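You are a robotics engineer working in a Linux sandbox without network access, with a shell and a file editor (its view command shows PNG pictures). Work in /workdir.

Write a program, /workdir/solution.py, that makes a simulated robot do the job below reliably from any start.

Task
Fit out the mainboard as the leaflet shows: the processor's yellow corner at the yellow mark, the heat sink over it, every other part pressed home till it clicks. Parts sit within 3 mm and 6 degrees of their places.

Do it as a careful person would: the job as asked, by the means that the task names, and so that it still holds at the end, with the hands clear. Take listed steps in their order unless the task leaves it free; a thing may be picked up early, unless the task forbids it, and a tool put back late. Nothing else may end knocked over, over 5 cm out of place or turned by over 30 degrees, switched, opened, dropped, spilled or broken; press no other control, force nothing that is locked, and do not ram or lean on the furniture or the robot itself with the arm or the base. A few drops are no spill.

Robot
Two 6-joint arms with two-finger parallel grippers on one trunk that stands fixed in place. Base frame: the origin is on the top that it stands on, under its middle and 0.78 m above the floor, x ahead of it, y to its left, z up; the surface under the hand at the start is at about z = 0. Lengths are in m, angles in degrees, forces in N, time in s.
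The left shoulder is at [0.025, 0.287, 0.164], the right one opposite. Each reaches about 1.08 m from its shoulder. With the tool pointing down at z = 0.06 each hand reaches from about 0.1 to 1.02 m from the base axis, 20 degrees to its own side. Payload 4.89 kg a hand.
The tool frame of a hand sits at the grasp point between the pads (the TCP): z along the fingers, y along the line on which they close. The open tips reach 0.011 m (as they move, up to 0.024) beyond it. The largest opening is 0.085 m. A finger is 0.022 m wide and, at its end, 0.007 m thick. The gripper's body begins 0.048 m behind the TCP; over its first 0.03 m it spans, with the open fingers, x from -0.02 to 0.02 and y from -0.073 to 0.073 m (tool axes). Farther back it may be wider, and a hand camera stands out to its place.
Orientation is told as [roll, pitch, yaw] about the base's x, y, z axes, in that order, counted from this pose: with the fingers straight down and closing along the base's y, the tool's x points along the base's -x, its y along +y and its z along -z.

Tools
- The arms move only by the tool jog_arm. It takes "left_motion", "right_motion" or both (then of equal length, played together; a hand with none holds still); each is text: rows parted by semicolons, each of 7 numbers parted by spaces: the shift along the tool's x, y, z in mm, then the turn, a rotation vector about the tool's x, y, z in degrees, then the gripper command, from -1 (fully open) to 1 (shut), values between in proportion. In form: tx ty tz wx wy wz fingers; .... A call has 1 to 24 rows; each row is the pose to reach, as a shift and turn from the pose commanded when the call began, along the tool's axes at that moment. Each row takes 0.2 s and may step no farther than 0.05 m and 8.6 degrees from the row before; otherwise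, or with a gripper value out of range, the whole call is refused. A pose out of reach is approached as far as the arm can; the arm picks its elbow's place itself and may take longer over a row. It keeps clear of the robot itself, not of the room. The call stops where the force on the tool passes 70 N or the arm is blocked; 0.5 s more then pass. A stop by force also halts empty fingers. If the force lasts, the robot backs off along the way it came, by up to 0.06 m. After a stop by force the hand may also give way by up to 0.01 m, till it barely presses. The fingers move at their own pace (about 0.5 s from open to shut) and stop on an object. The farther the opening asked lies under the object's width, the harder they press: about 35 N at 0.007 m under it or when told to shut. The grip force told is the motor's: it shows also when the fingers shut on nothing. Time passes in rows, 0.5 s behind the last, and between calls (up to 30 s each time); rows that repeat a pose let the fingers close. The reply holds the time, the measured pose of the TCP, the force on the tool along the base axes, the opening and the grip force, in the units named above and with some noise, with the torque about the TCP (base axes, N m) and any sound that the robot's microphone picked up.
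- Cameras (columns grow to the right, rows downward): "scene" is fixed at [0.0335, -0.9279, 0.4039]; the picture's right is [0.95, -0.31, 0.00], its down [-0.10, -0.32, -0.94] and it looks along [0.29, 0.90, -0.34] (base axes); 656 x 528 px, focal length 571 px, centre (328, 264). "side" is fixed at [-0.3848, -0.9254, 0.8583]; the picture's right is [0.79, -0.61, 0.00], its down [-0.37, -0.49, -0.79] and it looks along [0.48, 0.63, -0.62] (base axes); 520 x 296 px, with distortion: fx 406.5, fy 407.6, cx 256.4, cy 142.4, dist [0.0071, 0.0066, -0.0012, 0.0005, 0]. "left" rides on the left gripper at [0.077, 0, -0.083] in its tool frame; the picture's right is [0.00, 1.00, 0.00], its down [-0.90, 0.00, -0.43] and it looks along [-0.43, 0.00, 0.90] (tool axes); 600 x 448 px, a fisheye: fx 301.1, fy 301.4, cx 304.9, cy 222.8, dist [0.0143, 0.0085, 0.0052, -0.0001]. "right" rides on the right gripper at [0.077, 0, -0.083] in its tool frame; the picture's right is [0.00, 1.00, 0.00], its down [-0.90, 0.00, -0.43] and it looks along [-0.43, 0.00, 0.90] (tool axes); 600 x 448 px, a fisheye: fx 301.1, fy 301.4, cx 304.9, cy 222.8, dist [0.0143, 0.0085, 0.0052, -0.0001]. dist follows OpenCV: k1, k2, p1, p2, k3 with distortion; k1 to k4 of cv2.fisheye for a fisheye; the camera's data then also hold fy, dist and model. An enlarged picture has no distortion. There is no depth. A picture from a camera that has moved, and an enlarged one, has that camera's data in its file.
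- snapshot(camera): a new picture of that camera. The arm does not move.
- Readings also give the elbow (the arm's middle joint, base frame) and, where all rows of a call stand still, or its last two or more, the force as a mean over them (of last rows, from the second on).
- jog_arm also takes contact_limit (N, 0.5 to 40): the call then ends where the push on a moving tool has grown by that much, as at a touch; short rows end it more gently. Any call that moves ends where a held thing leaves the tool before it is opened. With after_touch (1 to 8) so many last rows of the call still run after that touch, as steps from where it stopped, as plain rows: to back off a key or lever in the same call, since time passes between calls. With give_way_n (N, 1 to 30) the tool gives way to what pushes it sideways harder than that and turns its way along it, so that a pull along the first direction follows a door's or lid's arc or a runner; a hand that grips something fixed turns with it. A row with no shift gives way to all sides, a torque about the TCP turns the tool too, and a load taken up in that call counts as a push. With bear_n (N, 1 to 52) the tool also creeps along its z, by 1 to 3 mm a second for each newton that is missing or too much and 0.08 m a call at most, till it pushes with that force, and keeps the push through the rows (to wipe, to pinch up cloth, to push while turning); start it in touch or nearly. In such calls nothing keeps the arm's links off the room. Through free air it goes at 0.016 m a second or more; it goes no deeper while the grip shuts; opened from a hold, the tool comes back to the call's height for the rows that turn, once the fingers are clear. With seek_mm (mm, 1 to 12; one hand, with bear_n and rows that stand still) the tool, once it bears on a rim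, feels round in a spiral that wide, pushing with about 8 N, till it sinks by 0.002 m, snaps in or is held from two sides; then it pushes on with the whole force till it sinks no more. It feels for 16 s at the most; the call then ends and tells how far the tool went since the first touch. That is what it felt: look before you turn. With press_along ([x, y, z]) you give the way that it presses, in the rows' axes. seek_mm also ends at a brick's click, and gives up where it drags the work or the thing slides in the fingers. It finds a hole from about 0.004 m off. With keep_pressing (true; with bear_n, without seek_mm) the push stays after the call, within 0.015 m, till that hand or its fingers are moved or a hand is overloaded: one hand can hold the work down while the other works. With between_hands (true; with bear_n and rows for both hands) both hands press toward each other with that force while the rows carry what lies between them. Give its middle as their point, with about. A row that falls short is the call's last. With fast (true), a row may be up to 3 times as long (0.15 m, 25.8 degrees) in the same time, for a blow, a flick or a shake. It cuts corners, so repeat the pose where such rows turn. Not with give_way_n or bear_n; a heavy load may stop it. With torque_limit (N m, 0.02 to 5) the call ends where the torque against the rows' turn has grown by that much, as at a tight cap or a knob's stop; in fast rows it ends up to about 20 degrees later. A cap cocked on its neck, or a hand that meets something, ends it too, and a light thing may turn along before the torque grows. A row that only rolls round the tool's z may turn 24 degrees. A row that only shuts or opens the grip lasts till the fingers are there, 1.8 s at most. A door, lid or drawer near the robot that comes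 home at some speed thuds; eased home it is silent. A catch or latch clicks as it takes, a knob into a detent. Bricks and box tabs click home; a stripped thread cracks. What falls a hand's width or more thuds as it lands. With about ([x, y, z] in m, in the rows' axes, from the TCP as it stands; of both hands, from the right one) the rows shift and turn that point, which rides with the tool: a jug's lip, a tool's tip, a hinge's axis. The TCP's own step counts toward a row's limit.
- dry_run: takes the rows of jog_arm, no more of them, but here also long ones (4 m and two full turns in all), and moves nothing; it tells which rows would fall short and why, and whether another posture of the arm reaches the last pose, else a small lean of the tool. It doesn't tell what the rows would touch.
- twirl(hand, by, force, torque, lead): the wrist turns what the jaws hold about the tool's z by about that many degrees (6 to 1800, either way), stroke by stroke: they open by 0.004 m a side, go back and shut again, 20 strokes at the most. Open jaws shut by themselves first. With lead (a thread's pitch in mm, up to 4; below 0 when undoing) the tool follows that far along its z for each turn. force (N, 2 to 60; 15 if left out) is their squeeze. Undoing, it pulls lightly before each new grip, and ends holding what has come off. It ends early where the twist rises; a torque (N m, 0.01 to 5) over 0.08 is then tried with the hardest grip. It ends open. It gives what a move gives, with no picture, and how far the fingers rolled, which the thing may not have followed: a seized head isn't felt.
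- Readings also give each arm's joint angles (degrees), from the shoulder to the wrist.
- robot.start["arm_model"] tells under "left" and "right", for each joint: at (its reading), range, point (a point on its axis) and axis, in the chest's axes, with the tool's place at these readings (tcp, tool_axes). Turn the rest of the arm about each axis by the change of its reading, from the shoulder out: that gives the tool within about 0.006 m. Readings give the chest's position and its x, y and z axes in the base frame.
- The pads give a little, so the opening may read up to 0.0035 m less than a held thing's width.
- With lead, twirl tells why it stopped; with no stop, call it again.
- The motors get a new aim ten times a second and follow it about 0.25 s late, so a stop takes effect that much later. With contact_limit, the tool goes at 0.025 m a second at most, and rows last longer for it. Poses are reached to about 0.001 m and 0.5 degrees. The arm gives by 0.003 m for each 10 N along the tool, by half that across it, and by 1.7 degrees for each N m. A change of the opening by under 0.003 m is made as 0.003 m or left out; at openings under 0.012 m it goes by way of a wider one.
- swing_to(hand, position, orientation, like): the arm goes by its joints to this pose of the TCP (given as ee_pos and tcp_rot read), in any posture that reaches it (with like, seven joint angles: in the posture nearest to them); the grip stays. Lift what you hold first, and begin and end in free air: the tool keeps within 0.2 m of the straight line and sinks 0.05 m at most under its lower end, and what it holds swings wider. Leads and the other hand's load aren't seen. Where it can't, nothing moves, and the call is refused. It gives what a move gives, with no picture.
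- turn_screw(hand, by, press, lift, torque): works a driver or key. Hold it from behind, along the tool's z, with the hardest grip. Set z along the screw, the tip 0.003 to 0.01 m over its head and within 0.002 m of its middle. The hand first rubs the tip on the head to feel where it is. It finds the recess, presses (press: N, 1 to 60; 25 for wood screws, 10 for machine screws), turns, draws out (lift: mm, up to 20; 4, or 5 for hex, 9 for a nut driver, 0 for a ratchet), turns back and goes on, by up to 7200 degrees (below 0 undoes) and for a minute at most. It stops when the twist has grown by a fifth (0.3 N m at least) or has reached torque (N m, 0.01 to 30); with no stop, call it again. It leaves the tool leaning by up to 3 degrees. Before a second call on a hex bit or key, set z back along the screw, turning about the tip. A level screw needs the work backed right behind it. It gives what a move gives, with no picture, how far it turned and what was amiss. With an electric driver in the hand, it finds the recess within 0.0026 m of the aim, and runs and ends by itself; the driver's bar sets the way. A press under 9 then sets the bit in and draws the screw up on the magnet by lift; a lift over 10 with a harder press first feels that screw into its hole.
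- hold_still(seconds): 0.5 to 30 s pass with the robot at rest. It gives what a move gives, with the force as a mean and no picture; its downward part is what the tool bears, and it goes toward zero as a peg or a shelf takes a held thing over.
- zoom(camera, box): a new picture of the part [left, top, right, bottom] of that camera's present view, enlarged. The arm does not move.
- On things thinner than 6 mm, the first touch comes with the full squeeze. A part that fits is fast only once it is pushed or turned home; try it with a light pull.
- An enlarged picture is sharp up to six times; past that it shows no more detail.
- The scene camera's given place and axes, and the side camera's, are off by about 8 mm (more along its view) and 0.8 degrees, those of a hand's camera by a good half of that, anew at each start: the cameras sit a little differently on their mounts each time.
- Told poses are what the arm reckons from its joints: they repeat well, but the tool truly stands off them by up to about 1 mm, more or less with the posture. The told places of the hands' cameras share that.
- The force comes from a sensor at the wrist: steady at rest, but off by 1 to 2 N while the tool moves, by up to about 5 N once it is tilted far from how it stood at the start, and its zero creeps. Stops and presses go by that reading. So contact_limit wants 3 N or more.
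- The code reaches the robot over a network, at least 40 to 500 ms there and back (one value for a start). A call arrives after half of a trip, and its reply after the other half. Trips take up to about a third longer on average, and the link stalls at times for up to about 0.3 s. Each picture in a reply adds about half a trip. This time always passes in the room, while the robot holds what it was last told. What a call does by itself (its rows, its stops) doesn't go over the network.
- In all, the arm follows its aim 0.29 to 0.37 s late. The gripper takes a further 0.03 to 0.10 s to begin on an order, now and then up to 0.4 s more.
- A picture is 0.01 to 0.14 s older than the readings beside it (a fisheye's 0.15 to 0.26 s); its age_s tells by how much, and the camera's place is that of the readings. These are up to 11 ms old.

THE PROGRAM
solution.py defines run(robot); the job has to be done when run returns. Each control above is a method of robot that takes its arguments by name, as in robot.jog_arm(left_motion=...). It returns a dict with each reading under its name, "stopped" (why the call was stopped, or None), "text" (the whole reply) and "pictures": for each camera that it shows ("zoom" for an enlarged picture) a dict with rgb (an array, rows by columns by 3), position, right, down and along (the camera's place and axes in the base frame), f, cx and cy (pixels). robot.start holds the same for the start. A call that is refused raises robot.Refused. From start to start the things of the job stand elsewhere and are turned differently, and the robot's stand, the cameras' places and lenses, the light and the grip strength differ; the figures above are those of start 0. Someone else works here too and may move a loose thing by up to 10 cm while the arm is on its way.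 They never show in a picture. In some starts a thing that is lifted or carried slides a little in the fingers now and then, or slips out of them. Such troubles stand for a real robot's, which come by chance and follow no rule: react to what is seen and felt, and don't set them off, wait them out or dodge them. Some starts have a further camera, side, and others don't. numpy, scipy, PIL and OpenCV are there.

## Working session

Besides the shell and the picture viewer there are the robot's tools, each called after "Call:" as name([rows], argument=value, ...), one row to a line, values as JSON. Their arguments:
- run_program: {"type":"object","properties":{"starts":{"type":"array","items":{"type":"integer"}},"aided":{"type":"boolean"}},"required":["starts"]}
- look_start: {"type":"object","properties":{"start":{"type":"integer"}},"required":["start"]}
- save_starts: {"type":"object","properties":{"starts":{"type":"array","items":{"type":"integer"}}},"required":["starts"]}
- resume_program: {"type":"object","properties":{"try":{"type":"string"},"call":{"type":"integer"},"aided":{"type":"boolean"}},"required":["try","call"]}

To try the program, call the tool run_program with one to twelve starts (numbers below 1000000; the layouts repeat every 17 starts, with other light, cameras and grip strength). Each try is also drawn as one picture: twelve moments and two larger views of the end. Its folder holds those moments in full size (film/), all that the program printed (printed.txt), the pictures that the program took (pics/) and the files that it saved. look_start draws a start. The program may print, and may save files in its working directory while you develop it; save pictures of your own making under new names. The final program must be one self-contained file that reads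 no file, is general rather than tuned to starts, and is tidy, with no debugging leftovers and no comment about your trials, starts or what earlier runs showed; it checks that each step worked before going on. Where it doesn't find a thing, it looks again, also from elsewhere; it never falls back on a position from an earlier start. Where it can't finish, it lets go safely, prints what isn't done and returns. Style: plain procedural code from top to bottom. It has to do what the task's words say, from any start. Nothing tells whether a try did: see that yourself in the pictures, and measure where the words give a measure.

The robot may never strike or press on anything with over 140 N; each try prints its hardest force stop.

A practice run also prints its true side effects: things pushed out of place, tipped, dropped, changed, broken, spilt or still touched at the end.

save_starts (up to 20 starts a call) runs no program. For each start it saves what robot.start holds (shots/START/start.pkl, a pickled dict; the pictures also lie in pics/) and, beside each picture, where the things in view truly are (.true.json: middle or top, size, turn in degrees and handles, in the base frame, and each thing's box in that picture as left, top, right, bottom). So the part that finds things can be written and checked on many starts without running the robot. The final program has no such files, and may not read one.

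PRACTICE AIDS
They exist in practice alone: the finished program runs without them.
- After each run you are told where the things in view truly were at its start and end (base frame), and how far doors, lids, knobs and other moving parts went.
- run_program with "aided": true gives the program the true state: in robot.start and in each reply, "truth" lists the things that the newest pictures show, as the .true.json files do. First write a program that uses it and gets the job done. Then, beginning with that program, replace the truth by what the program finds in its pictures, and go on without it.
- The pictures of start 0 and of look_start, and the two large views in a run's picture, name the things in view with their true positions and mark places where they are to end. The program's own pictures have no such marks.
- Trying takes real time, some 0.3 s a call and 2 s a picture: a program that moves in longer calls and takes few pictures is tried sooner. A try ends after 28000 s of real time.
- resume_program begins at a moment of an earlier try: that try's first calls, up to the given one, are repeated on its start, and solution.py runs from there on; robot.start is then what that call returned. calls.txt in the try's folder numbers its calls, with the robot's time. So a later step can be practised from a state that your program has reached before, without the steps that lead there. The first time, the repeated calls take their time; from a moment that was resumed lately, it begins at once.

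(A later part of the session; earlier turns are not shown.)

```bash
cd /workdir; cat src/g_plan.py src/d_things.py
```

```text
# ---------------------------------------------------------------- how each part is taken and where it goes

SPINS = [turn(EZ, degrees) for degrees in range(0, 360, 15)]
ALL_ROUND = range(-180, 180, 15)


def pinches(centre, closing, width, face, tilts, depths, offsets=(0,), up=EZ, drawback=0.0):
    """Ways to take a part by two opposite faces, each with a cost that falls as more of the face is under the pads.

    face gives their half sizes, across and up. The tool is tilted about the line on which it closes;
    its tips go past the centre by a depth, and it stands beside it by an offset.
    """
    axes = frame(np.array(centre, float), np.cross(closing, up), up)
    grid = np.linspace(-0.95, 0.95, 20)
    points = np.array([[u * face[0], 0, v * face[1]] for u in grid for v in grid])
    found = []
    for tilt in tilts:
        way = turn(EY, tilt) @ DOWN
        across, ahead = points @ way[:3, 0], points @ way[:3, 2]
        for depth in depths:
            for offset in offsets:
                inset = np.minimum(11 - np.abs(across - offset), depth - ahead)
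                area = 4 * face[0] * face[1] * np.clip(inset / 1.5, 0, 1).mean()
                cost = drawback + 15 / np.sqrt(area + 1e-3) + 0.04 * abs(offset)
                found += [dict(pose=axes @ way @ shift(offset, 0, depth - tip_ahead(width)) @ side, width=width, cost=cost,
                               way=(int(np.argmax(closing)), tilt, n)) for n, side in enumerate(HALVES)
                          if area > min(14, 2 * face[0] * face[1])]
    return found


def card_pinches(name):
    front, top = KINDS[name]["front"], KINDS[name]["top"]
    return (pinches((0, 0, top - 1.5), EX, 3, (30, 1.5), (0,), (1.3,))
            + pinches((-6.2, front + 1, top + 6), EY, 2, (8.8, 6), range(-180, 180, 10), range(0, 8), range(-9, 10), drawback=3)
            + pinches((0, 0, top / 2), EZ, top, (10, 0.8), (0, 180), (1.5, 2.5, 5, 8), up=EX, drawback=3))


STEPS = (0, -3, 3, -5, 5, -7, 7, -9, 9)
# turns: how the part may be turned and still be the same. entry: how far over its seat it begins to meet it.
# clicks: whether it has to be pressed home. stands: where it can be stood up, if not on the bench.
# short: how far over its seat it is let go, to be pressed home afterwards. lean: how far the tool may lean at its seat.
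HANDLING = {
    "processor": dict(turns=[np.eye(4)], entry=3, clicks=False,
                      stands=("tray", [shift(z=14.8) @ quarter for quarter in QUARTERS]),
                      grasps=pinches((0, 0, 2.2), EX, 37.5, (15, 2.2), (0,), (1.9, 1.2))
                      + pinches((0, 0, 2.2), EX, 37.5, (15, 2.2), ALL_ROUND, (-4, -2, 0, 1.2, 3), STEPS, drawback=1)),
    "regulator heat sink": dict(turns=HALVES, entry=4, clicks=True,
                                grasps=pinches((0, 0, 13), EX, 14, (20, 11), (0, -15, 15), (3, 0, -3))
                                + pinches((0, 0, 12), EX, 14, (20, 11), range(30, 331, 15), (-10, -5, 0), drawback=0.5)
                                + pinches((0, 0, 12), EY, 42, (7, 12), ALL_ROUND, (-3, 0, 3, 5), STEPS, drawback=0.3)),
    "chipset heat sink": dict(turns=HALVES, entry=4, clicks=True,
                              grasps=[grasp for closing in (EY, EX) for grasp in
                                      pinches((0, 0, 9), closing, 34, (17, 9), ALL_ROUND, (-2, 1, 4), (0, -5, 5))]),
    "beeper": dict(turns=SPINS, entry=5.5, clicks=True,
                   stands=("tray", [shift(*TRAY_WELLS[4][:2], 14.6)]),
                   grasps=pinches((0, 0, 6), EY, 14, (2.5, 6), ALL_ROUND, (2, 3, 4, 5), STEPS)
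                   + pinches((0, 0, 3.25), EZ, 17.5, (4, 4), (0, -15, 15), (4,), up=EX, drawback=2)),
    "coin cell": dict(turns=SPINS, entry=3.5, clicks=True, short=5.5, stands=("tray", [shift(0, -58, 14.8)]),
                      grasps=pinches((0, 0, 1.6), EY, 20, (8, 1.6), (0,), (2.2,))
                      + pinches((0, 0, 1.6), EY, 20, (8, 1.6), (0,), (1.0, 0.6), drawback=0.5)
                      + pinches((0, 0, 1.6), EY, 20, (3, 1.6), ALL_ROUND, (1, 2, 3, 4), STEPS, drawback=1)),
    "memory stick": dict(turns=[np.eye(4)], entry=7, clicks=True,
                         stands=("rack", [shift(*row[:2], 8.2) @ half for row in RACK_WELLS for half in HALVES]),
                         grasps=pinches((0, 0, 24), EY, 5.2, (55, 11.6), (0, -15, 15), (2, -2), (0, -20, 20, -40, 40))
                         + [grasp for x in (-52, 0, 52) for grasp in
                            pinches((x, 0, 17.8), EZ, 35.6, (14, 2.6), (0, 180), (1.9, 1.3, 5), up=EY, drawback=1)]),
    "round heat sink": dict(turns=HALVES, entry=12.5, clicks=False,
                            grasps=[grasp for closing in (EX, EY) for grasp in
                                    pinches((0, 0, 28.5), closing, 55.8, (14, 1.5), (0,), (6,))]),
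    "push pin": dict(turns=SPINS, entry=8.5, clicks=True,
                     stands=("tray", [shift(*row[:2], 17.2) for row in TRAY_WELLS[:4]]),
                     grasps=pinches((0, 0, 17), EY, 14, (2.5, 7), ALL_ROUND, (2, 3, 4, 5, 6.5), STEPS)
                     + pinches((0, 0, 7.75), EZ, 32.5, (4, 4), (0, -15, 15), (4,), up=EX, drawback=2)),
    "fan": dict(turns=QUARTERS, entry=5, clicks=True,
                grasps=pinches((0, 0, 7.5), EY, 50, (20, 7.5), ALL_ROUND, (-1, 2, 4), (0, -5, 5))),
    "blue card": dict(turns=[np.eye(4)], entry=7.7, clicks=True, short=5.5, lean=72, grasps=card_pinches("blue card"),
                      stands=("holder", [shift(*HOLDER_WELLS[0][:2], 8.2) @ half for half in HALVES])),
    "yellow card": dict(turns=[np.eye(4)], entry=7.7, clicks=True, short=5.5, lean=72, grasps=card_pinches("yellow card"),
                        stands=("holder", [shift(*HOLDER_WELLS[1][:2], 8.2) @ half for half in HALVES])),
}

# The leaflet's steps in their order: the part, what it goes on, and its place there.
JOB = ([("processor", "board", shift(0, 0, 17))]
       + [("regulator heat sink", "board", shift(65, y, 14)) for y in (26, -26)]
       + [("chipset heat sink", "board", shift(-115, -80, 14)), ("beeper", "board", shift(-91, -46, 19)),
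          ("coin cell", "board", shift(-129, -26, 17))]
       + [("memory stick", "board", shift(-5, y, 14.3)) for y in MEMORY_ROWS]
       + [("round heat sink", "board", shift(0, 0, 21.4))]
       + [("push pin", "round heat sink", shift(x, y, 3)) for x, y in ((40, 40), (-40, -40), (40, -40), (-40, 40))]
       + [("fan", "round heat sink", shift(0, 0, 30)),
          ("yellow card", "board", shift(-135, 72, 14.5)), ("blue card", "board", shift(-95, 47, 14.3))])


# ---------------------------------------------------------------- planning a move


def lean_costs(poses, grasp, limit, low_camera):
    """For each pose of a part, what it costs that the tool leans, and that its camera is on the low side."""
    lean = np.degrees(np.arccos(np.clip(-poses[:, 2, :3] @ grasp["pose"][:3, 2], -1, 1)))
    dip = np.maximum(0, -poses[:, 2, :3] @ grasp["pose"][:3, 0])
    return np.where(lean <= limit, 1.5 * (lean / limit) ** 2 + low_camera * dip, np.inf)


def cheapest_reach(hand, grasp, poses, costs, around, wrist, known, finger_room=0.5):
    """Of these poses of a part, the one at which the hand holds it with most ease: its cost, number and wrist angle."""
    best = (np.inf, None, None)
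    fingers = finger_solids(grasp["width"], grasp["width"] + 4)
    for n in np.argsort(costs):
        if costs[n] >= best[0]:
            break
        tool, key = poses[n] @ grasp["pose"], (hand, n, grasp["way"], *grasp["pose"][:3, 3] // 8)
        if key not in known:
            passed = (tool, tool @ shift(z=-45), shift(z=25) @ tool)
            known[key] = min(arm_room(hand, pose, around) for pose in passed), joints_for(hand, tool)
        room, q = known[key]
        if room >= 0:
            cost = costs[n] + 0.05 * max(0, 15 - room) + abs(q[5] - wrist) / 500
            room = gap(carried(tool, fingers), around, 4) if cost < best[0] else -99
            if room > finger_room and cost + 0.12 * (4 - room) ** 2 < best[0]:
                best = cost + 0.12 * (4 - room) ** 2, n, q[5]
    return best


def plan_move(name, targets, lean_limit, shunned=(), drawbacks=0.0):
    """The best hand and grasp to bring a part to one of these poses, or None.

    shunned lists what has failed: hands, hands with ways to grasp, and None for each time that no plan was found;
    then the fingers may brush other things. Gives the hand, the grasp, how the part's frame is turned for it,
    and the target's number.
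    """
    if len(targets) == 0:
        return None
    handling, own = HANDLING[things[name]["kind"]], KINDS[things[name]["kind"]]["solids"]
    starts = things[name]["pose"] @ np.array(handling["turns"])
    targets = shift(z=handling.get("short", 0.7)) @ np.array(targets)
    around = {hand: all_round(hand, [name]) for hand in HANDS}
    ways, leans = {grasp["way"]: grasp for grasp in handling["grasps"]}, {}
    for way, grasp in ways.items():
        at_start, at_end = lean_costs(starts, grasp, 62, 0.2), lean_costs(targets, grasp, lean_limit, 1.5) + drawbacks
        leans[way] = at_start.min() + at_end.min(), at_start, at_end
    awkward = {hand: 0.8 * (hand != now["hand"]) + 1.5 * is_across(hand, starts[0]) + 0.5 * shunned.count(hand) for hand in HANDS}
    options = [(grasp["cost"] + awkward[hand] + 2.0 * failures, hand, grasp)
               for grasp in handling["grasps"] for hand in HANDS if (failures := shunned.count((hand, grasp["way"]))) < 2]
    best, known_starts, known_ends = (np.inf, None), {}, {}
    for cost, hand, grasp in sorted(options, key=lambda option: option[0] + leans[option[2]["way"]][0]):
        least, at_start, at_end = leans[grasp["way"]]
        if cost + least >= best[0]:
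            break
        if "fits" not in grasp:
            grasp["fits"] = gap(carried(grasp["pose"], finger_solids(grasp["width"] + 2, grasp["width"] + 6)), own, 1) > 0.9
        if not grasp["fits"]:
            continue
        first, start, wrist = cheapest_reach(hand, grasp, starts, at_start, around[hand], joints_of(hand)[5], known_starts,
                                             0.5 - min(2, shunned.count(None)))
        if cost + first + at_end.min() < best[0]:
            second, end, _ = cheapest_reach(hand, grasp, targets, at_end, around[hand], wrist, known_ends)
            if cost + first + second < best[0]:
                best = cost + first + second, (hand, grasp, handling["turns"][start], end)
    return best[1]


def free_spots(name, count=5):
    """Places on the bench with room round them, near the part and the board."""
    radius = KINDS[things[name]["kind"]]["radius"]
    around = standing_about([name])[1:]
    spots = [np.array([x, y, 0.0]) for x in range(160, 661, 25) for y in range(-480, 481, 25)]
    spots.sort(key=lambda spot: np.linalg.norm(spot - middle_of(name)) + 1.2 * np.linalg.norm(spot - middle_of("board")))
    chosen = []
    for spot in spots:
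        if len(chosen) < count and all(np.linalg.norm(spot - other) > 70 for other in chosen):
            if gap(rod(spot, spot + 60 * EZ, radius)[None], around) > 24:
                chosen.append(spot)
    return chosen


def resting_poses(name, attitudes):
    """The part's poses when it is laid on the bench at a free spot, turned in one of these ways."""
    form = KINDS[things[name]["kind"]]
    poses = []
    for spot in free_spots(name):
        for attitude in attitudes:
            centred = attitude @ shift(*-form["middle"])
            lowest = apply(centred, form["shape"]["corners"])[:, 2].min()
            poses += [shift(*spot[:2], -lowest) @ turn(EZ, yaw) @ centred for yaw in range(0, 360, 45)]
    return poses


def placed_on(fixture, places):
    """The poses of these places on a fixture, or on the bench."""
    return (things[fixture]["pose"] if fixture else np.eye(4)) @ np.array(places).reshape(-1, 4, 4)


def free_stands(name):
    """Where the part can be stood upright: on what, and its poses there."""
    handling, own = HANDLING[things[name]["kind"]], KINDS[things[name]["kind"]]["solids"]
    if "stands" not in handling:
        return None, resting_poses(name, [np.eye(4)])
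    fixture, places = handling["stands"]
    if fixture not in things:
        return None, []
    around = standing_about([name, fixture])
    return fixture, [place @ spin for place in places for spin in handling["turns"]
                     if gap(carried(things[fixture]["pose"] @ place, own), around) > 2]


def lying_places(name):
    return None, resting_poses(name, steady_attitudes(name))


def offers_at(meeting, giver, grasp, grasps, around):
    """The grasps by which the other hand can take a part that is held out in this pose, the best first."""
    tool = meeting @ grasp["pose"]
    if tool[2, 2] > -0.2 or arm_room(giver, tool, around) < 15:
        return []
    arm = arm_solids(giver, joints_for(giver, tool), finger_solids(grasp["width"], grasp["width"]))
    around = np.vstack([around, grown(arm, OWN_ROOM)])
    return [offer for offer in sorted(grasps, key=lambda offer: offer["cost"])
            if offer["way"][:2] == (1, 0) and abs((offer["pose"] - grasp["pose"])[0, 3]) > 65
            and all(arm_room(OTHER[giver], meeting @ offer["pose"] @ shift(z=-back), around) > 15 for back in (0, 45))]


def plan_hand_over(name):
    """A hand and a grasp by which to hold a part out, the part's pose then, and the other hand's grasps; or None."""
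    grasps, pose = HANDLING[things[name]["kind"]]["grasps"], things[name]["pose"][None]
    around = standing_about([name])
    meetings = [shift(x, 0, z) @ quarter @ turn(EX, roll) for x, z in ((330, 130), (280, 190))
                for quarter in HALVES + QUARTERS[1::2] for roll in (45, -45)]
    takings = [(grasp["cost"] + cheapest_reach(hand, grasp, pose, lean_costs(pose, grasp, 62, 0), around, 0, {})[0], hand, grasp)
               for hand in HANDS for grasp in grasps if grasp["width"] > 20 and abs(grasp["pose"][0, 3]) > 20]
    for cost, giver, grasp in sorted(takings, key=lambda taking: taking[0] + 2 * is_across(taking[1], pose[0])):
        for meeting in meetings if cost < np.inf else []:
            offers = offers_at(meeting, giver, grasp, grasps, around)
            if offers:
                return giver, grasp, meeting, offers
    return None


# ---------------------------------------------------------------- what the things look like
# A part's frame has its origin in the middle of what it rests on when it is fitted, and z up.
# The board's frame has its origin on the bench under the processor's socket, x toward the regulators' seats.

QUARTERS = [turn(EZ, 90 * n) for n in range(4)]
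HALVES = QUARTERS[::2]
CORNERS = [(x, y) for x in (-1, 1) for y in (-1, 1)]


def moved(pose, pieces):
    return [apply(pose, piece) for piece in pieces]


def finned(length, width, height, count):
    return [block(0, 0, length, width, 0, 2.4)] + [block(0, y, length, 1.5, 2.4, height)
                                                   for y in np.linspace(0.75 - width / 2, width / 2 - 0.75, count)]


def plate(x, y, length, width):
    return np.vstack([block(x, y, length, width, 0, 7), block(x, y, length - 2, width - 2, 7, 8)])


def well(x, y, length, width, foot, top, wall, chamfer=1.5):
    """Four walls round a hole, with a chamfer at its mouth."""
    a, b = length / 2, width / 2
    cut = [(0, foot), (0, top), (wall - chamfer, top), (wall, top - chamfer), (wall, foot)]
    return ([np.array([[x + u, y + s * (b - v), z] for u in (-a, a) for v, z in cut]) for s in (-1, 1)]
            + [np.array([[x + s * (a - v), y + u, z] for u in (wall - b, b - wall) for v, z in cut]) for s in (-1, 1)])


def corner_guides(x, y, length, width, foot, top, leg, wall):
    return [box(x + u * length / 2, x + u * (length / 2 - p), y + v * width / 2, y + v * (width / 2 - q), foot, top)
            for u, v in CORNERS for p, q in ((leg, wall), (wall, leg))]


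def bounds(pieces):
    return [solid(*np.c_[piece.min(axis=0), piece.max(axis=0)].ravel()) for piece in pieces]


def kind(pieces, solids=None, **more):
    shape = make_shape(pieces, max(0.8, np.ptp(np.vstack(pieces), axis=0).max() / 90))
    low, high = shape["corners"].min(axis=0), shape["corners"].max(axis=0)
    return dict(shape=shape, solids=np.array(bounds(pieces) if solids is None else solids), middle=(low + high) / 2,
                size=high - low, radius=np.linalg.norm(high - low) / 2, **more)


def card_kind(tab, rear, front, top, cooler):
    """Its gold tab, its plate, its bracket, its cooler and its connector. It lies on bracket and cooler, at a slope."""
    return kind([box(-0.8, 0.8, -tab / 2, tab / 2, 0, 9), box(-0.8, 0.8, rear, front, 9, top),
                 box(-15, 2.6, front, front + 2, 5.8, top + 12), box(-11, -0.8, -cooler / 2, cooler / 2, 17, top - 4.2),
                 box(-12.6, -0.8, front - 16, front, 19.7, 36)], top=top, front=front,
                slope=np.degrees(4 / (front + cooler / 2)))


MEMORY_ROWS = (-66, -88, 66, 88)
CAPACITORS = [(-57, y) for y in range(-42, 43, 12)] + [(-140, -50), (-140, 10), (-120, 20), (-120, 30)]
CELL_CLIPS = [piece for n in range(4) for piece in
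              moved(shift(-129, -26) @ turn(EZ, 45 + 90 * n), [box(10.4, 13.2, -2.5, 2.5, 12, 20)])]
SEAT_GUIDES = (corner_guides(0, 0, 44.2, 44.2, 17, 20, 10, 2.5) + corner_guides(-115, -80, 39, 39, 12, 18, 7, 2)
               + corner_guides(65, -26, 19.1, 47.1, 12, 18, 7, 2) + corner_guides(65, 26, 19.1, 47.1, 12, 18, 7, 2))
BOARD_FITTINGS = ([block(0, 0, 44.2, 44.2, 12, 16.8), block(-115, -80, 31, 30, 12, 14)]
                  + [block(65, y, 11, 38, 12, 14) for y in (-26, 26)]
                  + [block(-78, y, 6, 7, 12, 24) for y in MEMORY_ROWS]
                  + [cone(2.5, 2.5, 12, 32, 0, y, 12) for y in (-40, 40)] + [cone(8.5, 8.5, 12, 17, -129, -26)])
BOARD_WELLS = ([(40 * u, 40 * v, 10, 10, 12, 21.4, 2.65) for u, v in CORNERS] + [(-91, -46, 11.6, 11.6, 12, 19, 3.05)]
               + [(-5, y, 139.6, 7.7, 12, 21, 2.8) for y in MEMORY_ROWS]
               + [(-95, 47, 8.2, 91, 12, 22, 3), (-135, 72, 8.2, 41, 12, 22, 3)])
HOLDER_WELLS = [(19, -4, 8.2, 91, 8, 16.5, 3), (-19, 10, 8.2, 41, 8, 16.5, 3)]
RACK_WELLS = [(0, y, 139.6, 7.7, 8, 16, 2.8) for y in (-40.5, -13.5, 13.5, 40.5)]
TRAY_WELLS = [(100, y, 11.4, 11.4, 8, 17.2, 3.35) for y in (4, -32, -68, -104)] + [(100, -143.8, 12.1, 12.1, 8, 14.6, 3.27)]


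def fixture_kind(pieces, wells, more_solids=()):
    return kind(pieces + [piece for row in wells for piece in well(*row)],
                bounds(pieces) + [post(*row[:4], row[5]) for row in wells] + list(more_solids))


KINDS = {
    "processor": kind([block(0, 0, 37.5, 37.5, 0, 1.2), block(0, 0, 36.4, 29, 1.2, 4.4),
                       prism([(-17.5, 13.5), (-6, 13.5), (-17.5, 2)], 4.4, 4.5)]),
    "regulator heat sink": kind(finned(14, 42, 24, 11), [post(0, 0, 14, 42, 24)]),
    "chipset heat sink": kind(finned(34, 34, 18, 9), [post(0, 0, 34, 34, 18)]),
    "beeper": kind([cone(7, 7, 0, 11.2), cone(7, 6.2, 11.2, 12), cone(4.55, 4.55, 12, 12.05), cone(2.4, 2.4, -4.5, 0),
                    cone(1.6, 2.4, -5.5, -4.5)], [post(0, 0, 14, 14, 12), post(0, 0, 4.8, 4.8, 0, -5.5)]),
    "coin cell": kind([cone(10, 10, 0, 3.2)]),
    "memory stick": kind([block(0, 0, 133, 1.3, 0, 9), box(-66.5, -46.3, -2.6, 2.6, 9, 35.6), box(-46.3, 66.5, -2.6, 2.6, 9, 35.6)]
                         + [block(12 * n - 35.7, 0, 2.1, 4, 35.6, 35.7) for n in range(8)],
                         [post(0, 0, 133, 1.3, 9), post(0, 0, 133, 5.2, 35.6, 9)]),
    "round heat sink": kind([prism([(u * p, v * q) for u, v in CORNERS for p, q in ((48, 43), (46.5, 46.5), (43, 48))], 0, 3),
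                             block(0, 0, 55.8, 55.8, 27, 30), cone(12, 12, 30, 30.1)]
                            + corner_guides(0, 0, 55.8, 55.8, 30, 35, 12, 2.4)
                            + [cone(2.9, 2.9, 3, 3.05, x, y, 12) for x in (-40, 0, 40) for y in (-40, 40)],
                            [post(0, 0, 96, 96, 3), post(0, 0, 55.8, 55.8, 30)]
                            + bounds(corner_guides(0, 0, 55.8, 55.8, 30, 35, 12, 2.4))),
    "push pin": kind([cone(7, 7, 10, 23.2), cone(7, 6.2, 23.2, 24), cone(5.5, 7, 8, 10), cone(5.5, 5.5, 0, 8),
                      cone(2, 2, -7, 0), cone(1.1, 2, -8.5, -7)],
                     [post(0, 0, 14, 14, 24), post(0, 0, 4, 4, 0, -8.5)]),
    "fan": kind([block(0, 0, 50, 50, 0, 15), cone(23, 23, 15, 15.05), cone(9, 9, 15, 15.1)], [post(0, 0, 50, 50, 15)]),
    "blue card": card_kind(84, -68.3, 78.3, 58, 67.4),
    "yellow card": card_kind(34, -35.8, 53, 54, 24.2),
    "board": fixture_kind([box(-162, 92, -138, 154, 0, 8)] + BOARD_FITTINGS + SEAT_GUIDES + CELL_CLIPS
                          + [block(0, 0, 34, 34, 16.8, 17), cone(4, 4, 17, 17.1, -129, -26, 12),
                             prism([(-34, 34), (-18, 34), (-34, 18)], 12, 12.8)], BOARD_WELLS,
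                          [solid(-150, 80, -114, 130, 0, 12), solid(-64, 73, 108, 132, 0, 38),
                           solid(-66, -12, -115, -104, 0, 27), *[post(x, y, 7, 7, 22) for x, y in CAPACITORS],
                           *[post(-5, y, 140, 7, 21) for y in (-99, -77, 77, 99)],
                           *[post(x, y, 26, 26, 17) for x in (-144, 74) for y in (-109, 125)]]),
    "tray": fixture_kind([plate(45.5, -68, 155, 200)], TRAY_WELLS, [post(0, 0, 28, 28, 14.8), post(0, -58, 14, 14, 14.8)]),
    "rack": fixture_kind([plate(0, 0, 156, 112)], RACK_WELLS),
    "holder": fixture_kind([plate(0, 0, 80, 176)], HOLDER_WELLS),
    "leaflet": kind([box(0, 192, -208, 208, 0, 1.5), apply(turn(EY, 26), box(0, 1.5, -208, 208, 0, 315))],
                    [*carried(turn(EY, 25), solid(0, 16, -208, 208, 0, 325)), solid(0, 192, -208, 208, 0, 2),
                     solid(100, 192, -170, 170, 0, 200)]),
}
ROOM = np.array([solid(-150, 1200, -1500, 1200, -50, 0), solid(-45, 45, -45, 45, 0, 130, 10), solid(-90, -90, 0, 0, 0, 450, 45),
                 solid(800, 1500, -1500, 1200, 0, 700)])
NEXT_STATION = np.array([solid(150, 800, -1500, -585, 0, 130), solid(520, 800, -1500, -640, 0, 300)])  # y from the board
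LEAFLET_ZONE = carried(shift(530) @ turn(EY, 24), solid(0, 250, -350, 350, 0, 335))  # kept clear of till it is found

things = {}  # by name: kind and pose
fitted = {}  # by a part's name: its step of the job


def solids_of(name):
    return carried(things[name]["pose"], KINDS[things[name]["kind"]]["solids"])


def middle_of(name):
    return apply(things[name]["pose"], KINDS[things[name]["kind"]]["middle"])


def arm_solids(hand, q, working_end):
    tool, links = arm_at(hand, q)
    return np.vstack([links, carried(tool, HAND_BODY), carried(tool, working_end)])


def in_hand(name):
    return any(load and load[0] == name for load in held.values())


def on_bench(but=()):
    """The solids of the arms' feet and of all things that aren't in a hand."""
    return np.vstack([FOOT] + [solids_of(name) for name in things if name not in but and not in_hand(name)])


def standing_about(but=()):
    """All solids that an arm has to keep clear of, apart from the arms."""
    next_station = carried(shift(y=things["board"]["pose"][1, 3] if "board" in things else 0), NEXT_STATION)
    return np.vstack([ROOM, next_station, grown(FOOT, OWN_ROOM), on_bench(but)] + [LEAFLET_ZONE] * ("leaflet" not in things))
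```

```bash
cd /workdir; cat src/b_fit.py src/f_look.py; cat dbg.py
```

```text
# ---------------------------------------------------------------- pictures and fitting shapes to them


def project(view, points):
    q = apply(inverse(view["pose"]), points)
    flat = q[..., :2] / np.maximum(q[..., 2:], 1e-6)
    if "dist" in view:
        r = np.hypot(q[..., 0], q[..., 1])[..., None] + 1e-9
        theta = np.arctan2(r, q[..., 2:])
        flat = q[..., :2] / r * theta * np.polyval([*view["dist"][::-1], 1], theta ** 2)
    return flat * view["f"] + view["centre"]


def rays(view, pixels):
    """Directions, in the base frame, of the rays through these pixels of an enlarged picture."""
    flat = (np.asarray(pixels, float) - view["centre"]) / view["f"]
    return unit(np.concatenate([flat, np.ones(flat.shape[:-1] + (1,))], axis=-1)) @ view["pose"][:3, :3].T


def on_level(view, pixels, z):
    eye, ray = view["pose"][:3, 3], rays(view, pixels)
    return eye + ray * (z - eye[2]) / ray[..., 2:]


def in_picture(view, pixels, margin=3):
    rows, columns = view["rgb"].shape[:2]
    return (pixels >= margin).all(axis=-1) & (pixels[..., 0] < columns - margin) & (pixels[..., 1] < rows - margin)


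def sample(image, pixels):
    grid = pixels.reshape(pixels.shape[0], -1, 2).astype(np.float32)
    values = cv2.remap(image, grid, None, cv2.INTER_LINEAR, borderMode=cv2.BORDER_REPLICATE)
    return values.reshape(pixels.shape[:-1] + image.shape[2:])


def edge_image(view):
    """The picture on a scale on which edges between dark faces count too."""
    if "edges" not in view:
        view["edges"] = np.sqrt(cv2.GaussianBlur(view["rgb"].astype(np.float32), (0, 0), 0.9) + 8)
    return view["edges"]


def visible_edges(shape, pose, view):
    """Numbers of the shape's edge points that this picture shows."""
    eye = view["pose"][:3, 3]
    to_eye = unit(apply(inverse(pose), eye) - shape["points"])
    facing1, facing2 = (np.sum(shape[n] * to_eye, axis=1) for n in ("n1", "n2"))
    crease = (np.sum(shape["n1"] * shape["n2"], axis=1) < 0.8) & (facing1 > 0) & (facing2 > 0) & ("outline" not in view)
    chosen = np.flatnonzero((crease | (facing1 * facing2 < 0)) & (np.abs(np.sum(shape["along"] * to_eye, axis=1)) < 0.97))
    chosen = chosen[in_picture(view, project(view, apply(pose, shape["points"][chosen])))]
    lifted = apply(pose, shape["points"][chosen] + 0.06 * unit(shape["n1"] + shape["n2"])[chosen])
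    return chosen[~(hidden(shape, pose, lifted, eye) | behind(view["covers"], lifted, eye))]


def edges_on(shape, pose, view):
    """The edges that this picture shows on a shape, lettering and all, as a shape in the same frame."""
    image, back = edge_image(view), inverse(pose)
    pixels = np.argwhere(cv2.Canny((15 * image).astype(np.uint8), 14, 24, L2gradient=True))[::3]
    slope = np.sum((cv2.Sobel(image, -1, 1, 0) + 1j * cv2.Sobel(image, -1, 0, 1))[*pixels.T] ** 2, axis=1)
    along = np.c_[-np.sin(np.angle(slope) / 2), np.cos(np.angle(slope) / 2)]
    eye, (ways, beside) = apply(back, view["pose"][:3, 3]), (rays(view, pixels[:, ::-1] + s * along) @ pose[:3, :3] for s in (0, 1))
    depth = np.min([entry_depth(planes - [0, 0, 0, 0.7], eye, ways) for planes in shape["planes"]], axis=0)
    chosen = np.flatnonzero(depth < np.inf)
    points = eye + ways[chosen] * depth[chosen, None]
    shown = ~behind(grown(view["covers"], 1), apply(pose, points), view["pose"][:3, 3])
    chosen = chosen[shown]
    return dict(points=points[shown], along=unit(beside - ways)[chosen], n1=-ways[chosen], n2=ways[chosen], planes=[])


def match_edges(shape, pose, view, chosen, reach):
    """Looks across each edge point, as far as reach, for the picture's edge.

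    Gives the normal of the plane through the eye and the edge found, and how clear that edge is (0 to 1).
    """
    points = apply(pose, shape["points"][chosen])
    at = project(view, points)
    along = unit(project(view, points + 0.1 * shape["along"][chosen] @ pose[:3, :3].T) - at)
    across = np.c_[-along[:, 1], along[:, 0]]
    span = max(2.5, reach * view["f"] / np.median(np.linalg.norm(points - view["pose"][:3, 3], axis=1)))
    offsets = np.arange(-np.ceil(span) - 2, np.ceil(span) + 3)
    line = at[:, None] + offsets[:, None] * across[:, None]
    profile = sum(sample(edge_image(view), line + s * along[:, None]) for s in (-2, 0, 2)) / 3
    slope = np.linalg.norm(profile[:, 2:] - profile[:, :-2], axis=2) / 2
    before, middle, after = slope[:, :-2], slope[:, 1:-1], slope[:, 2:]
    clear = np.where((middle >= before) & (middle > after), middle ** 2 / (middle ** 2 + 0.2 ** 2), 0)
    best = np.argmax(clear * np.exp(-(offsets[2:-2] / span) ** 2), axis=1)
    before, middle, after, clear = (a[np.arange(len(best)), best] for a in (before, middle, after, clear))
    fraction = np.clip(np.nan_to_num((before - after) / (2 * (before - 2 * middle + after) - 1e-9)), -0.5, 0.5)
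    found = at + (offsets[2:-2][best] + fraction)[:, None] * across
    return unit(np.cross(rays(view, found), rays(view, found + along))), clear


def fit_edges(shape, pose, views, slack, reaches=(2.0, 1.2, 0.7, 0.5), axes=None):
    """Moves the shape till its edges lie on the pictures' edges.

    slack tells how far it may well be off: three shifts and three turns about the given axes (else its own).
    Gives the pose, and the share of its edges that the pictures bear out; those of a rare direction count for more.
    """
    axes = pose if axes is None else axes
    moved, score = np.zeros(6), 0.0
    stiffness = np.diag(1 / np.maximum(np.array(slack, float), 1e-3) ** 2)
    for reach in reaches:
        seen = []
        for view in views:
            chosen = visible_edges(shape, pose, view)
            if len(chosen) > 3:
                seen.append((chosen, *match_edges(shape, pose, view, chosen, reach),
                             np.tile(view["pose"][:3, 3], (len(chosen), 1))))
        if not seen:
            return pose, 0.0
        chosen, normals, clear, eyes = (np.concatenate(column) for column in zip(*seen))
        way = np.abs(shape["along"][chosen]).argmax(axis=1)
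        say = 1 / (np.bincount(way)[way] + 0.15 * len(way))
        say = clear * say / say.sum()
        for _ in range(5):
            points = apply(pose, shape["points"][chosen])
            miss = np.sum(normals * (points - eyes), axis=1)
            weight = say / (1 + (miss / (0.4 * reach)) ** 2) ** 2 * 300 * len(seen)
            local = normals @ axes[:3, :3]
            slopes = np.c_[local, np.radians(np.cross(apply(inverse(axes), points), local))]
            step = -np.linalg.solve(slopes.T @ (slopes * weight[:, None]) + stiffness,
                                    slopes.T @ (weight * miss) + stiffness @ moved)
            pose = axes @ from_step(step) @ inverse(axes) @ pose
            moved += step
        score = say @ np.exp(-(miss / (0.7 * reach)) ** 2)
    return pose, score


# ---------------------------------------------------------------- looking with a hand's camera

CAMERA = frame([77, 0, -83], EY, np.array([-0.4292, 0, 0.9033]))  # in the tool's frame, as drawn
mount = dict(left=CAMERA, right=CAMERA)  # how each camera truly sits


def zoom(hand, points):
    """An enlarged picture that takes in these points."""
    lens, tool = now["robot"].start["pictures"][hand], tool_of(hand)
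    wide = dict(pose=tool @ mount[hand], f=np.array([lens["f"], lens["fy"]]),
                centre=np.array([lens["cx"], lens["cy"]]), dist=list(lens["dist"]))
    pixels, size = project(wide, points), np.array(lens["rgb"].shape[1::-1])
    half = np.clip(np.ptp(pixels, axis=0).max() / 2, 30, size.min() / 2)
    middle = np.clip((pixels.min(axis=0) + pixels.max(axis=0)) / 2, half, size - half)
    picture = call("zoom", camera=hand, box=[float(n) for n in (*(middle - half), *(middle + half))])["pictures"]["zoom"]
    return dict(rgb=picture["rgb"], pose=wide["pose"], f=picture["f"], centre=np.array([picture["cx"], picture["cy"]]) - 0.5,
                hand=hand, tool=tool, opening=opening_of(hand), subject=points, covers=[],
                arms=np.vstack([arm_at(side, joints_of(side))[1] for side in HANDS]))


def ball(centre, radius):
    return centre + radius * np.vstack([np.eye(3), -np.eye(3)])


def with_covers(view, name):
    """Notes in the view what may stand in front of this thing."""
    load = held[view["hand"]]
    own = finger_solids(view["opening"], view["opening"])
    if load and load[0] != name:
        own = np.vstack([own, carried(load[1], KINDS[things[load[0]]["kind"]]["solids"])])
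    view["covers"] = np.vstack([on_bench([name]), carried(view["tool"], own)])
    return view


def best_fit(shape, starts, views, slack, axes, favour, reaches=(2.0, 1.2, 0.7, 0.5)):
    """The best pose, with its score, of a shape fitted from the first of these poses on and, with less favour, from the rest."""
    fits = [fit_edges(shape, start, views, slack, reaches, axes) for start in starts]
    return fits[np.argmax([score * (favour if number else 1) for number, (_, score) in enumerate(fits)])]


def fit_thing(name, views, slack, axes, starts=(), favour=0.65, **options):
    """Fits a thing to these views, from its known pose on and from these others."""
    return best_fit(KINDS[things[name]["kind"]]["shape"], [things[name]["pose"], *starts],
                    [with_covers(view, name) for view in views], slack, axes, favour, **options)


def round_about(pose, by=2.5):
    return [shift(*apply(quarter, by * EX)) @ pose for quarter in QUARTERS]


def aimed_at(centre, distance, slant, azimuth):
    """The tool's pose when its camera looks at this point from there."""
    side = turn(EZ, azimuth)
    toward = (side @ turn(EY, slant))[:3, 2]
    return frame(centre + distance * toward, -side[:3, 1], -toward) @ inverse(CAMERA)


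def viewpoint(hand, points, distance, name=None, unlike=(), slants=(25, 5, 45)):
    """The nearest pose of the tool from which the camera sees these points, from another side than those given."""
    centre, start = points.mean(axis=0), joints_of(hand)
    around, options = all_round(hand), []
    covers = on_bench([name])
    for slant in slants:
        for azimuth in range(0, 360, 20):
            tool = aimed_at(centre, distance, slant, azimuth)
            q, toward = joints_for(hand, tool), apply(tool, CAMERA[:3, 3]) - centre
            if q is not None and all(angle_between(toward, other) > 28 for other in unlike):
                options.append((np.abs(q - start).max() + 3 * abs(slant - slants[0]), tool))
    best = (np.inf, None)
    for effort, tool in sorted(options, key=lambda option: option[0]):
        if effort < best[0] and gap(carried(tool, working_end(hand)), around) > 12 and arm_room(hand, tool, around) > 14:
            eye, own = apply(tool, CAMERA[:3, 3]), arm_at(hand, joints_for(hand, tool))[1][:2]
            effort += 300 * behind(np.vstack([covers, own]), points, eye).mean()
            best = min(best, (effort, tool), key=lambda option: option[0])
    return best[1]


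def look_from(hand, tool, subject):
    """A list with an enlarged picture of these points from this pose of the tool; empty if the hand doesn't get there."""
    if not held[hand]:
        opening_asked[hand] = WIDEST
    return [zoom(hand, subject)] if tool is not None and travel(hand, tool) is None else []


def look_round(hand, points, name=None, count=2, nearest=155):
    """Enlarged pictures of these points from several sides."""
    centre = points.mean(axis=0)
    radius = np.linalg.norm(points - centre, axis=1).max()
    views, sides = [], []
    for _ in range(count + 2):
        tools = (viewpoint(hand, points, distance + radius, name, sides) for distance in nearest + np.array([0, 65, 165]))
        tool = next((tool for tool in tools if tool is not None), None)
        if tool is None or len(views) == count:
            break
        sides.append(apply(tool, CAMERA[:3, 3]) - centre)
        views += look_from(hand, tool, ball(centre, 1.15 * radius + 10))
    return views


def outline_of(name):
    """The corners of the box round a thing, drawn in a little."""
    form = KINDS[things[name]["kind"]]
    return apply(things[name]["pose"], form["middle"] + 0.45 * form["size"] * box(-1, 1, -1, 1, -1, 1))

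# ==== DEV ONLY
import pickle,time,re,os
np.set_printoptions(suppress=True,precision=2,linewidth=200)
def overlay(view,items,scale=1,gain=1.3):
    im=(255*(view['rgb'][:,:,::-1]/255.)**(1/gain)).astype('u1'); im=cv2.resize(im,None,fx=scale,fy=scale,interpolation=cv2.INTER_CUBIC)
    for it in items:
        shape,pose=it[:2]; col=it[2] if len(it)>2 else (255,0,255)
        for u in project(view,apply(pose,shape['points'][visible_edges(shape,pose,view)])):
            u=(u+.5)*scale-.5; cv2.circle(im,(int(u[0]*16),int(u[1]*16)),12,col,-1,cv2.LINE_AA,4)
    return im
def save(tag,v):
    d={k:x for k,x in v.items() if k not in('edges','tints','rgb')}; d['jpg']=cv2.imencode('.jpg',v['rgb'][:,:,::-1],[1,97])[1]
    d['things']={n:dict(t) for n,t in things.items()}; d['held']=dict(held); d['gains']=dict(gains)
    pickle.dump(d,open(tag+'.pkl','wb'))
def keep(tag,view,items=()):
    save(tag,view); cv2.imwrite(tag+'.jpg',overlay(view,items))
def P(T): return to_step(T)
COUNT=[0]; PLAIN=('mount','fingers','note'); LASTFIND=[None]; SEEN=set()
def log(*a):
    with open('log.txt','a') as f: print(f"[{now['reply']['clock']:.0f}]",*[round(float(x),2) if isinstance(x,float) else x for x in a],file=f)
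def short(n): return n.replace(' heat sink','').replace('memory ','').replace('push ','').replace(' ','')
TRUE={'memory stick':'red memory stick','fan':'processor fan','blue card':'video adapter','yellow card':'network adapter'}
def err(name,T):
    k=NAMES[name]; m=apply(T,KINDS[k]['middle']); tr=now['reply'].get('truth') or []
    if isinstance(tr,dict): tr=tr.get('things',[])
    c=sorted([t for t in tr if t['name']==TRUE.get(k,k)],key=lambda t:np.linalg.norm(np.array(t['centre'])*1000-m))
    return ('TRUE-', (np.array(c[0]['centre'])*1000-m).round(1),'tilt',c[0].get('tilt')) if c else ()
def DEBUG(tag,*a):
    r=now['reply']
    if tag=='save': COUNT[0]+=1; save(f'{COUNT[0]:03d}_{a[0]}',a[1])
    elif tag in PLAIN:
        log(tag,*a)
        if a and isinstance(a[0],str) and a[0] in('DONE','missing'):
            pickle.dump(dict(things=things,mount=mount,gains=gains,fitted=fitted,now={k:v for k,v in now.items() if k not in('robot','reply')},clock=r['clock'],cpu=time.process_time()),open(f'state{len(fitted):02d}.pk','wb'))
    elif tag=='find':
        LASTFIND[0]=sorted([round(float(t[0]),2) for t in a[1]],reverse=True)[:3]
        if LASTFIND[0][0]<.55: log('find',a[0],LASTFIND[0])
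    elif tag=='close':
        name,views=a; COUNT[0]+=1; f=f"{COUNT[0]:03d}_close_{short(name)}"; T=things[name]['pose']
        log(f,len(views),LASTFIND[0],'at',middle_of(name).round(1),'up',T[:3,2],'x',T[:3,0],*err(name,T))
        for k,v in enumerate(views[:6]): v['name']=name; keep(f+'abcdef'[k],v,[(KINDS[NAMES[name]]['shape'],T)])
    elif tag=='change':
        v,before,ch=a; COUNT[0]+=1; save(f'{COUNT[0]:03d}_change',v); cv2.imwrite(f'{COUNT[0]:03d}_changeb.jpg',np.hstack([v['rgb'][:,:,::-1]//(2-ch[:,:,None]),before[:,:,::-1]]))
    elif tag=='plan':
        name,plan,fx,places=a
        log('== PLAN',name,*((plan[0],plan[1]['way'],'cost %.2f'%plan[1]['cost'],'to',fx,P(places[plan[3]]).round(0)) if plan else ('NONE',)),'cpu %.0f'%time.process_time())
    elif len(a)==4:
        name,view,pose,score=a; COUNT[0]+=1; f=f"{COUNT[0]:03d}_{tag}_{short(name)}"
        log(f,'moved',P(shift(*-middle_of(name))@pose@inverse(things[name]['pose'])@shift(*middle_of(name))).round(1),'score %.2f'%score,*err(name,pose),*(('before',*err(name,things[name]['pose'])) if tag=='hand' and err(name,pose) else ()))
        for k,v in enumerate(view if isinstance(view,list) else [view]):
            v['name']=name; v['fitted']=pose; keep(f+'ab'[k],v,[(KINDS[things[name]['kind']]['shape'],pose)])
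    else:
        hand=a[0]; heard=[l for l in r['text'].split('\n') if l.startswith('heard')]; st=r.get('stopped') or ''
        st='touch' if 'changed by as much' in st else st[:160]
        log(tag,tool_of(hand)[:3,3].round(1),'F',np.array(r[hand+'_wrist_force']),'w %.1f'%opening_of(hand),*heard,st,P(inverse(a[1])@tool_of(hand)@held[hand][1]).round(1) if len(a)>1 and held[hand] else "")
        if tag in('sought','lost'): log('   TEXT:',' | '.join(l for l in r['text'].split('\n') if not re.match(r'(left_|right_|chest|clock)',l))[:400])
_ra=robot_agrees
def robot_agrees(hand,poses):
    ok=_ra(hand,poses)
    if not ok:
        key=(hand,tuple(poses[-1][:3,3].round(0)),round(now['reply']['clock']))
        if key not in SEEN:
            SEEN.add(key); some=[poses[n] for n in np.unique(np.linspace(0,len(poses)-1,24).round().astype(int))]
            log('disagrees',hand,aim_of(hand)[:3,3].round(0),'->',poses[-1][:3,3].round(0),len(poses),now['robot'].dry_run(**rows_text(hand,some))['text'][22:200])
    return ok
_jog=jog
def jog(hand,poses,opening=None,**o):
    st=_jog(hand,poses,opening,**o); t=now['reply']['text']
    if st and ('contact_limit' not in o and 'bear_n' not in o or 'changed by' not in st and 'bear_n' not in o) or ('heard' in t and 'snap' not in t): log('!! jog',hand,st,[l for l in t.split('\n') if l.startswith('heard')],tool_of(hand)[:3,3].round(0),[l[:200] for l in t.split('\n') if 'short' in l])
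    return st
```

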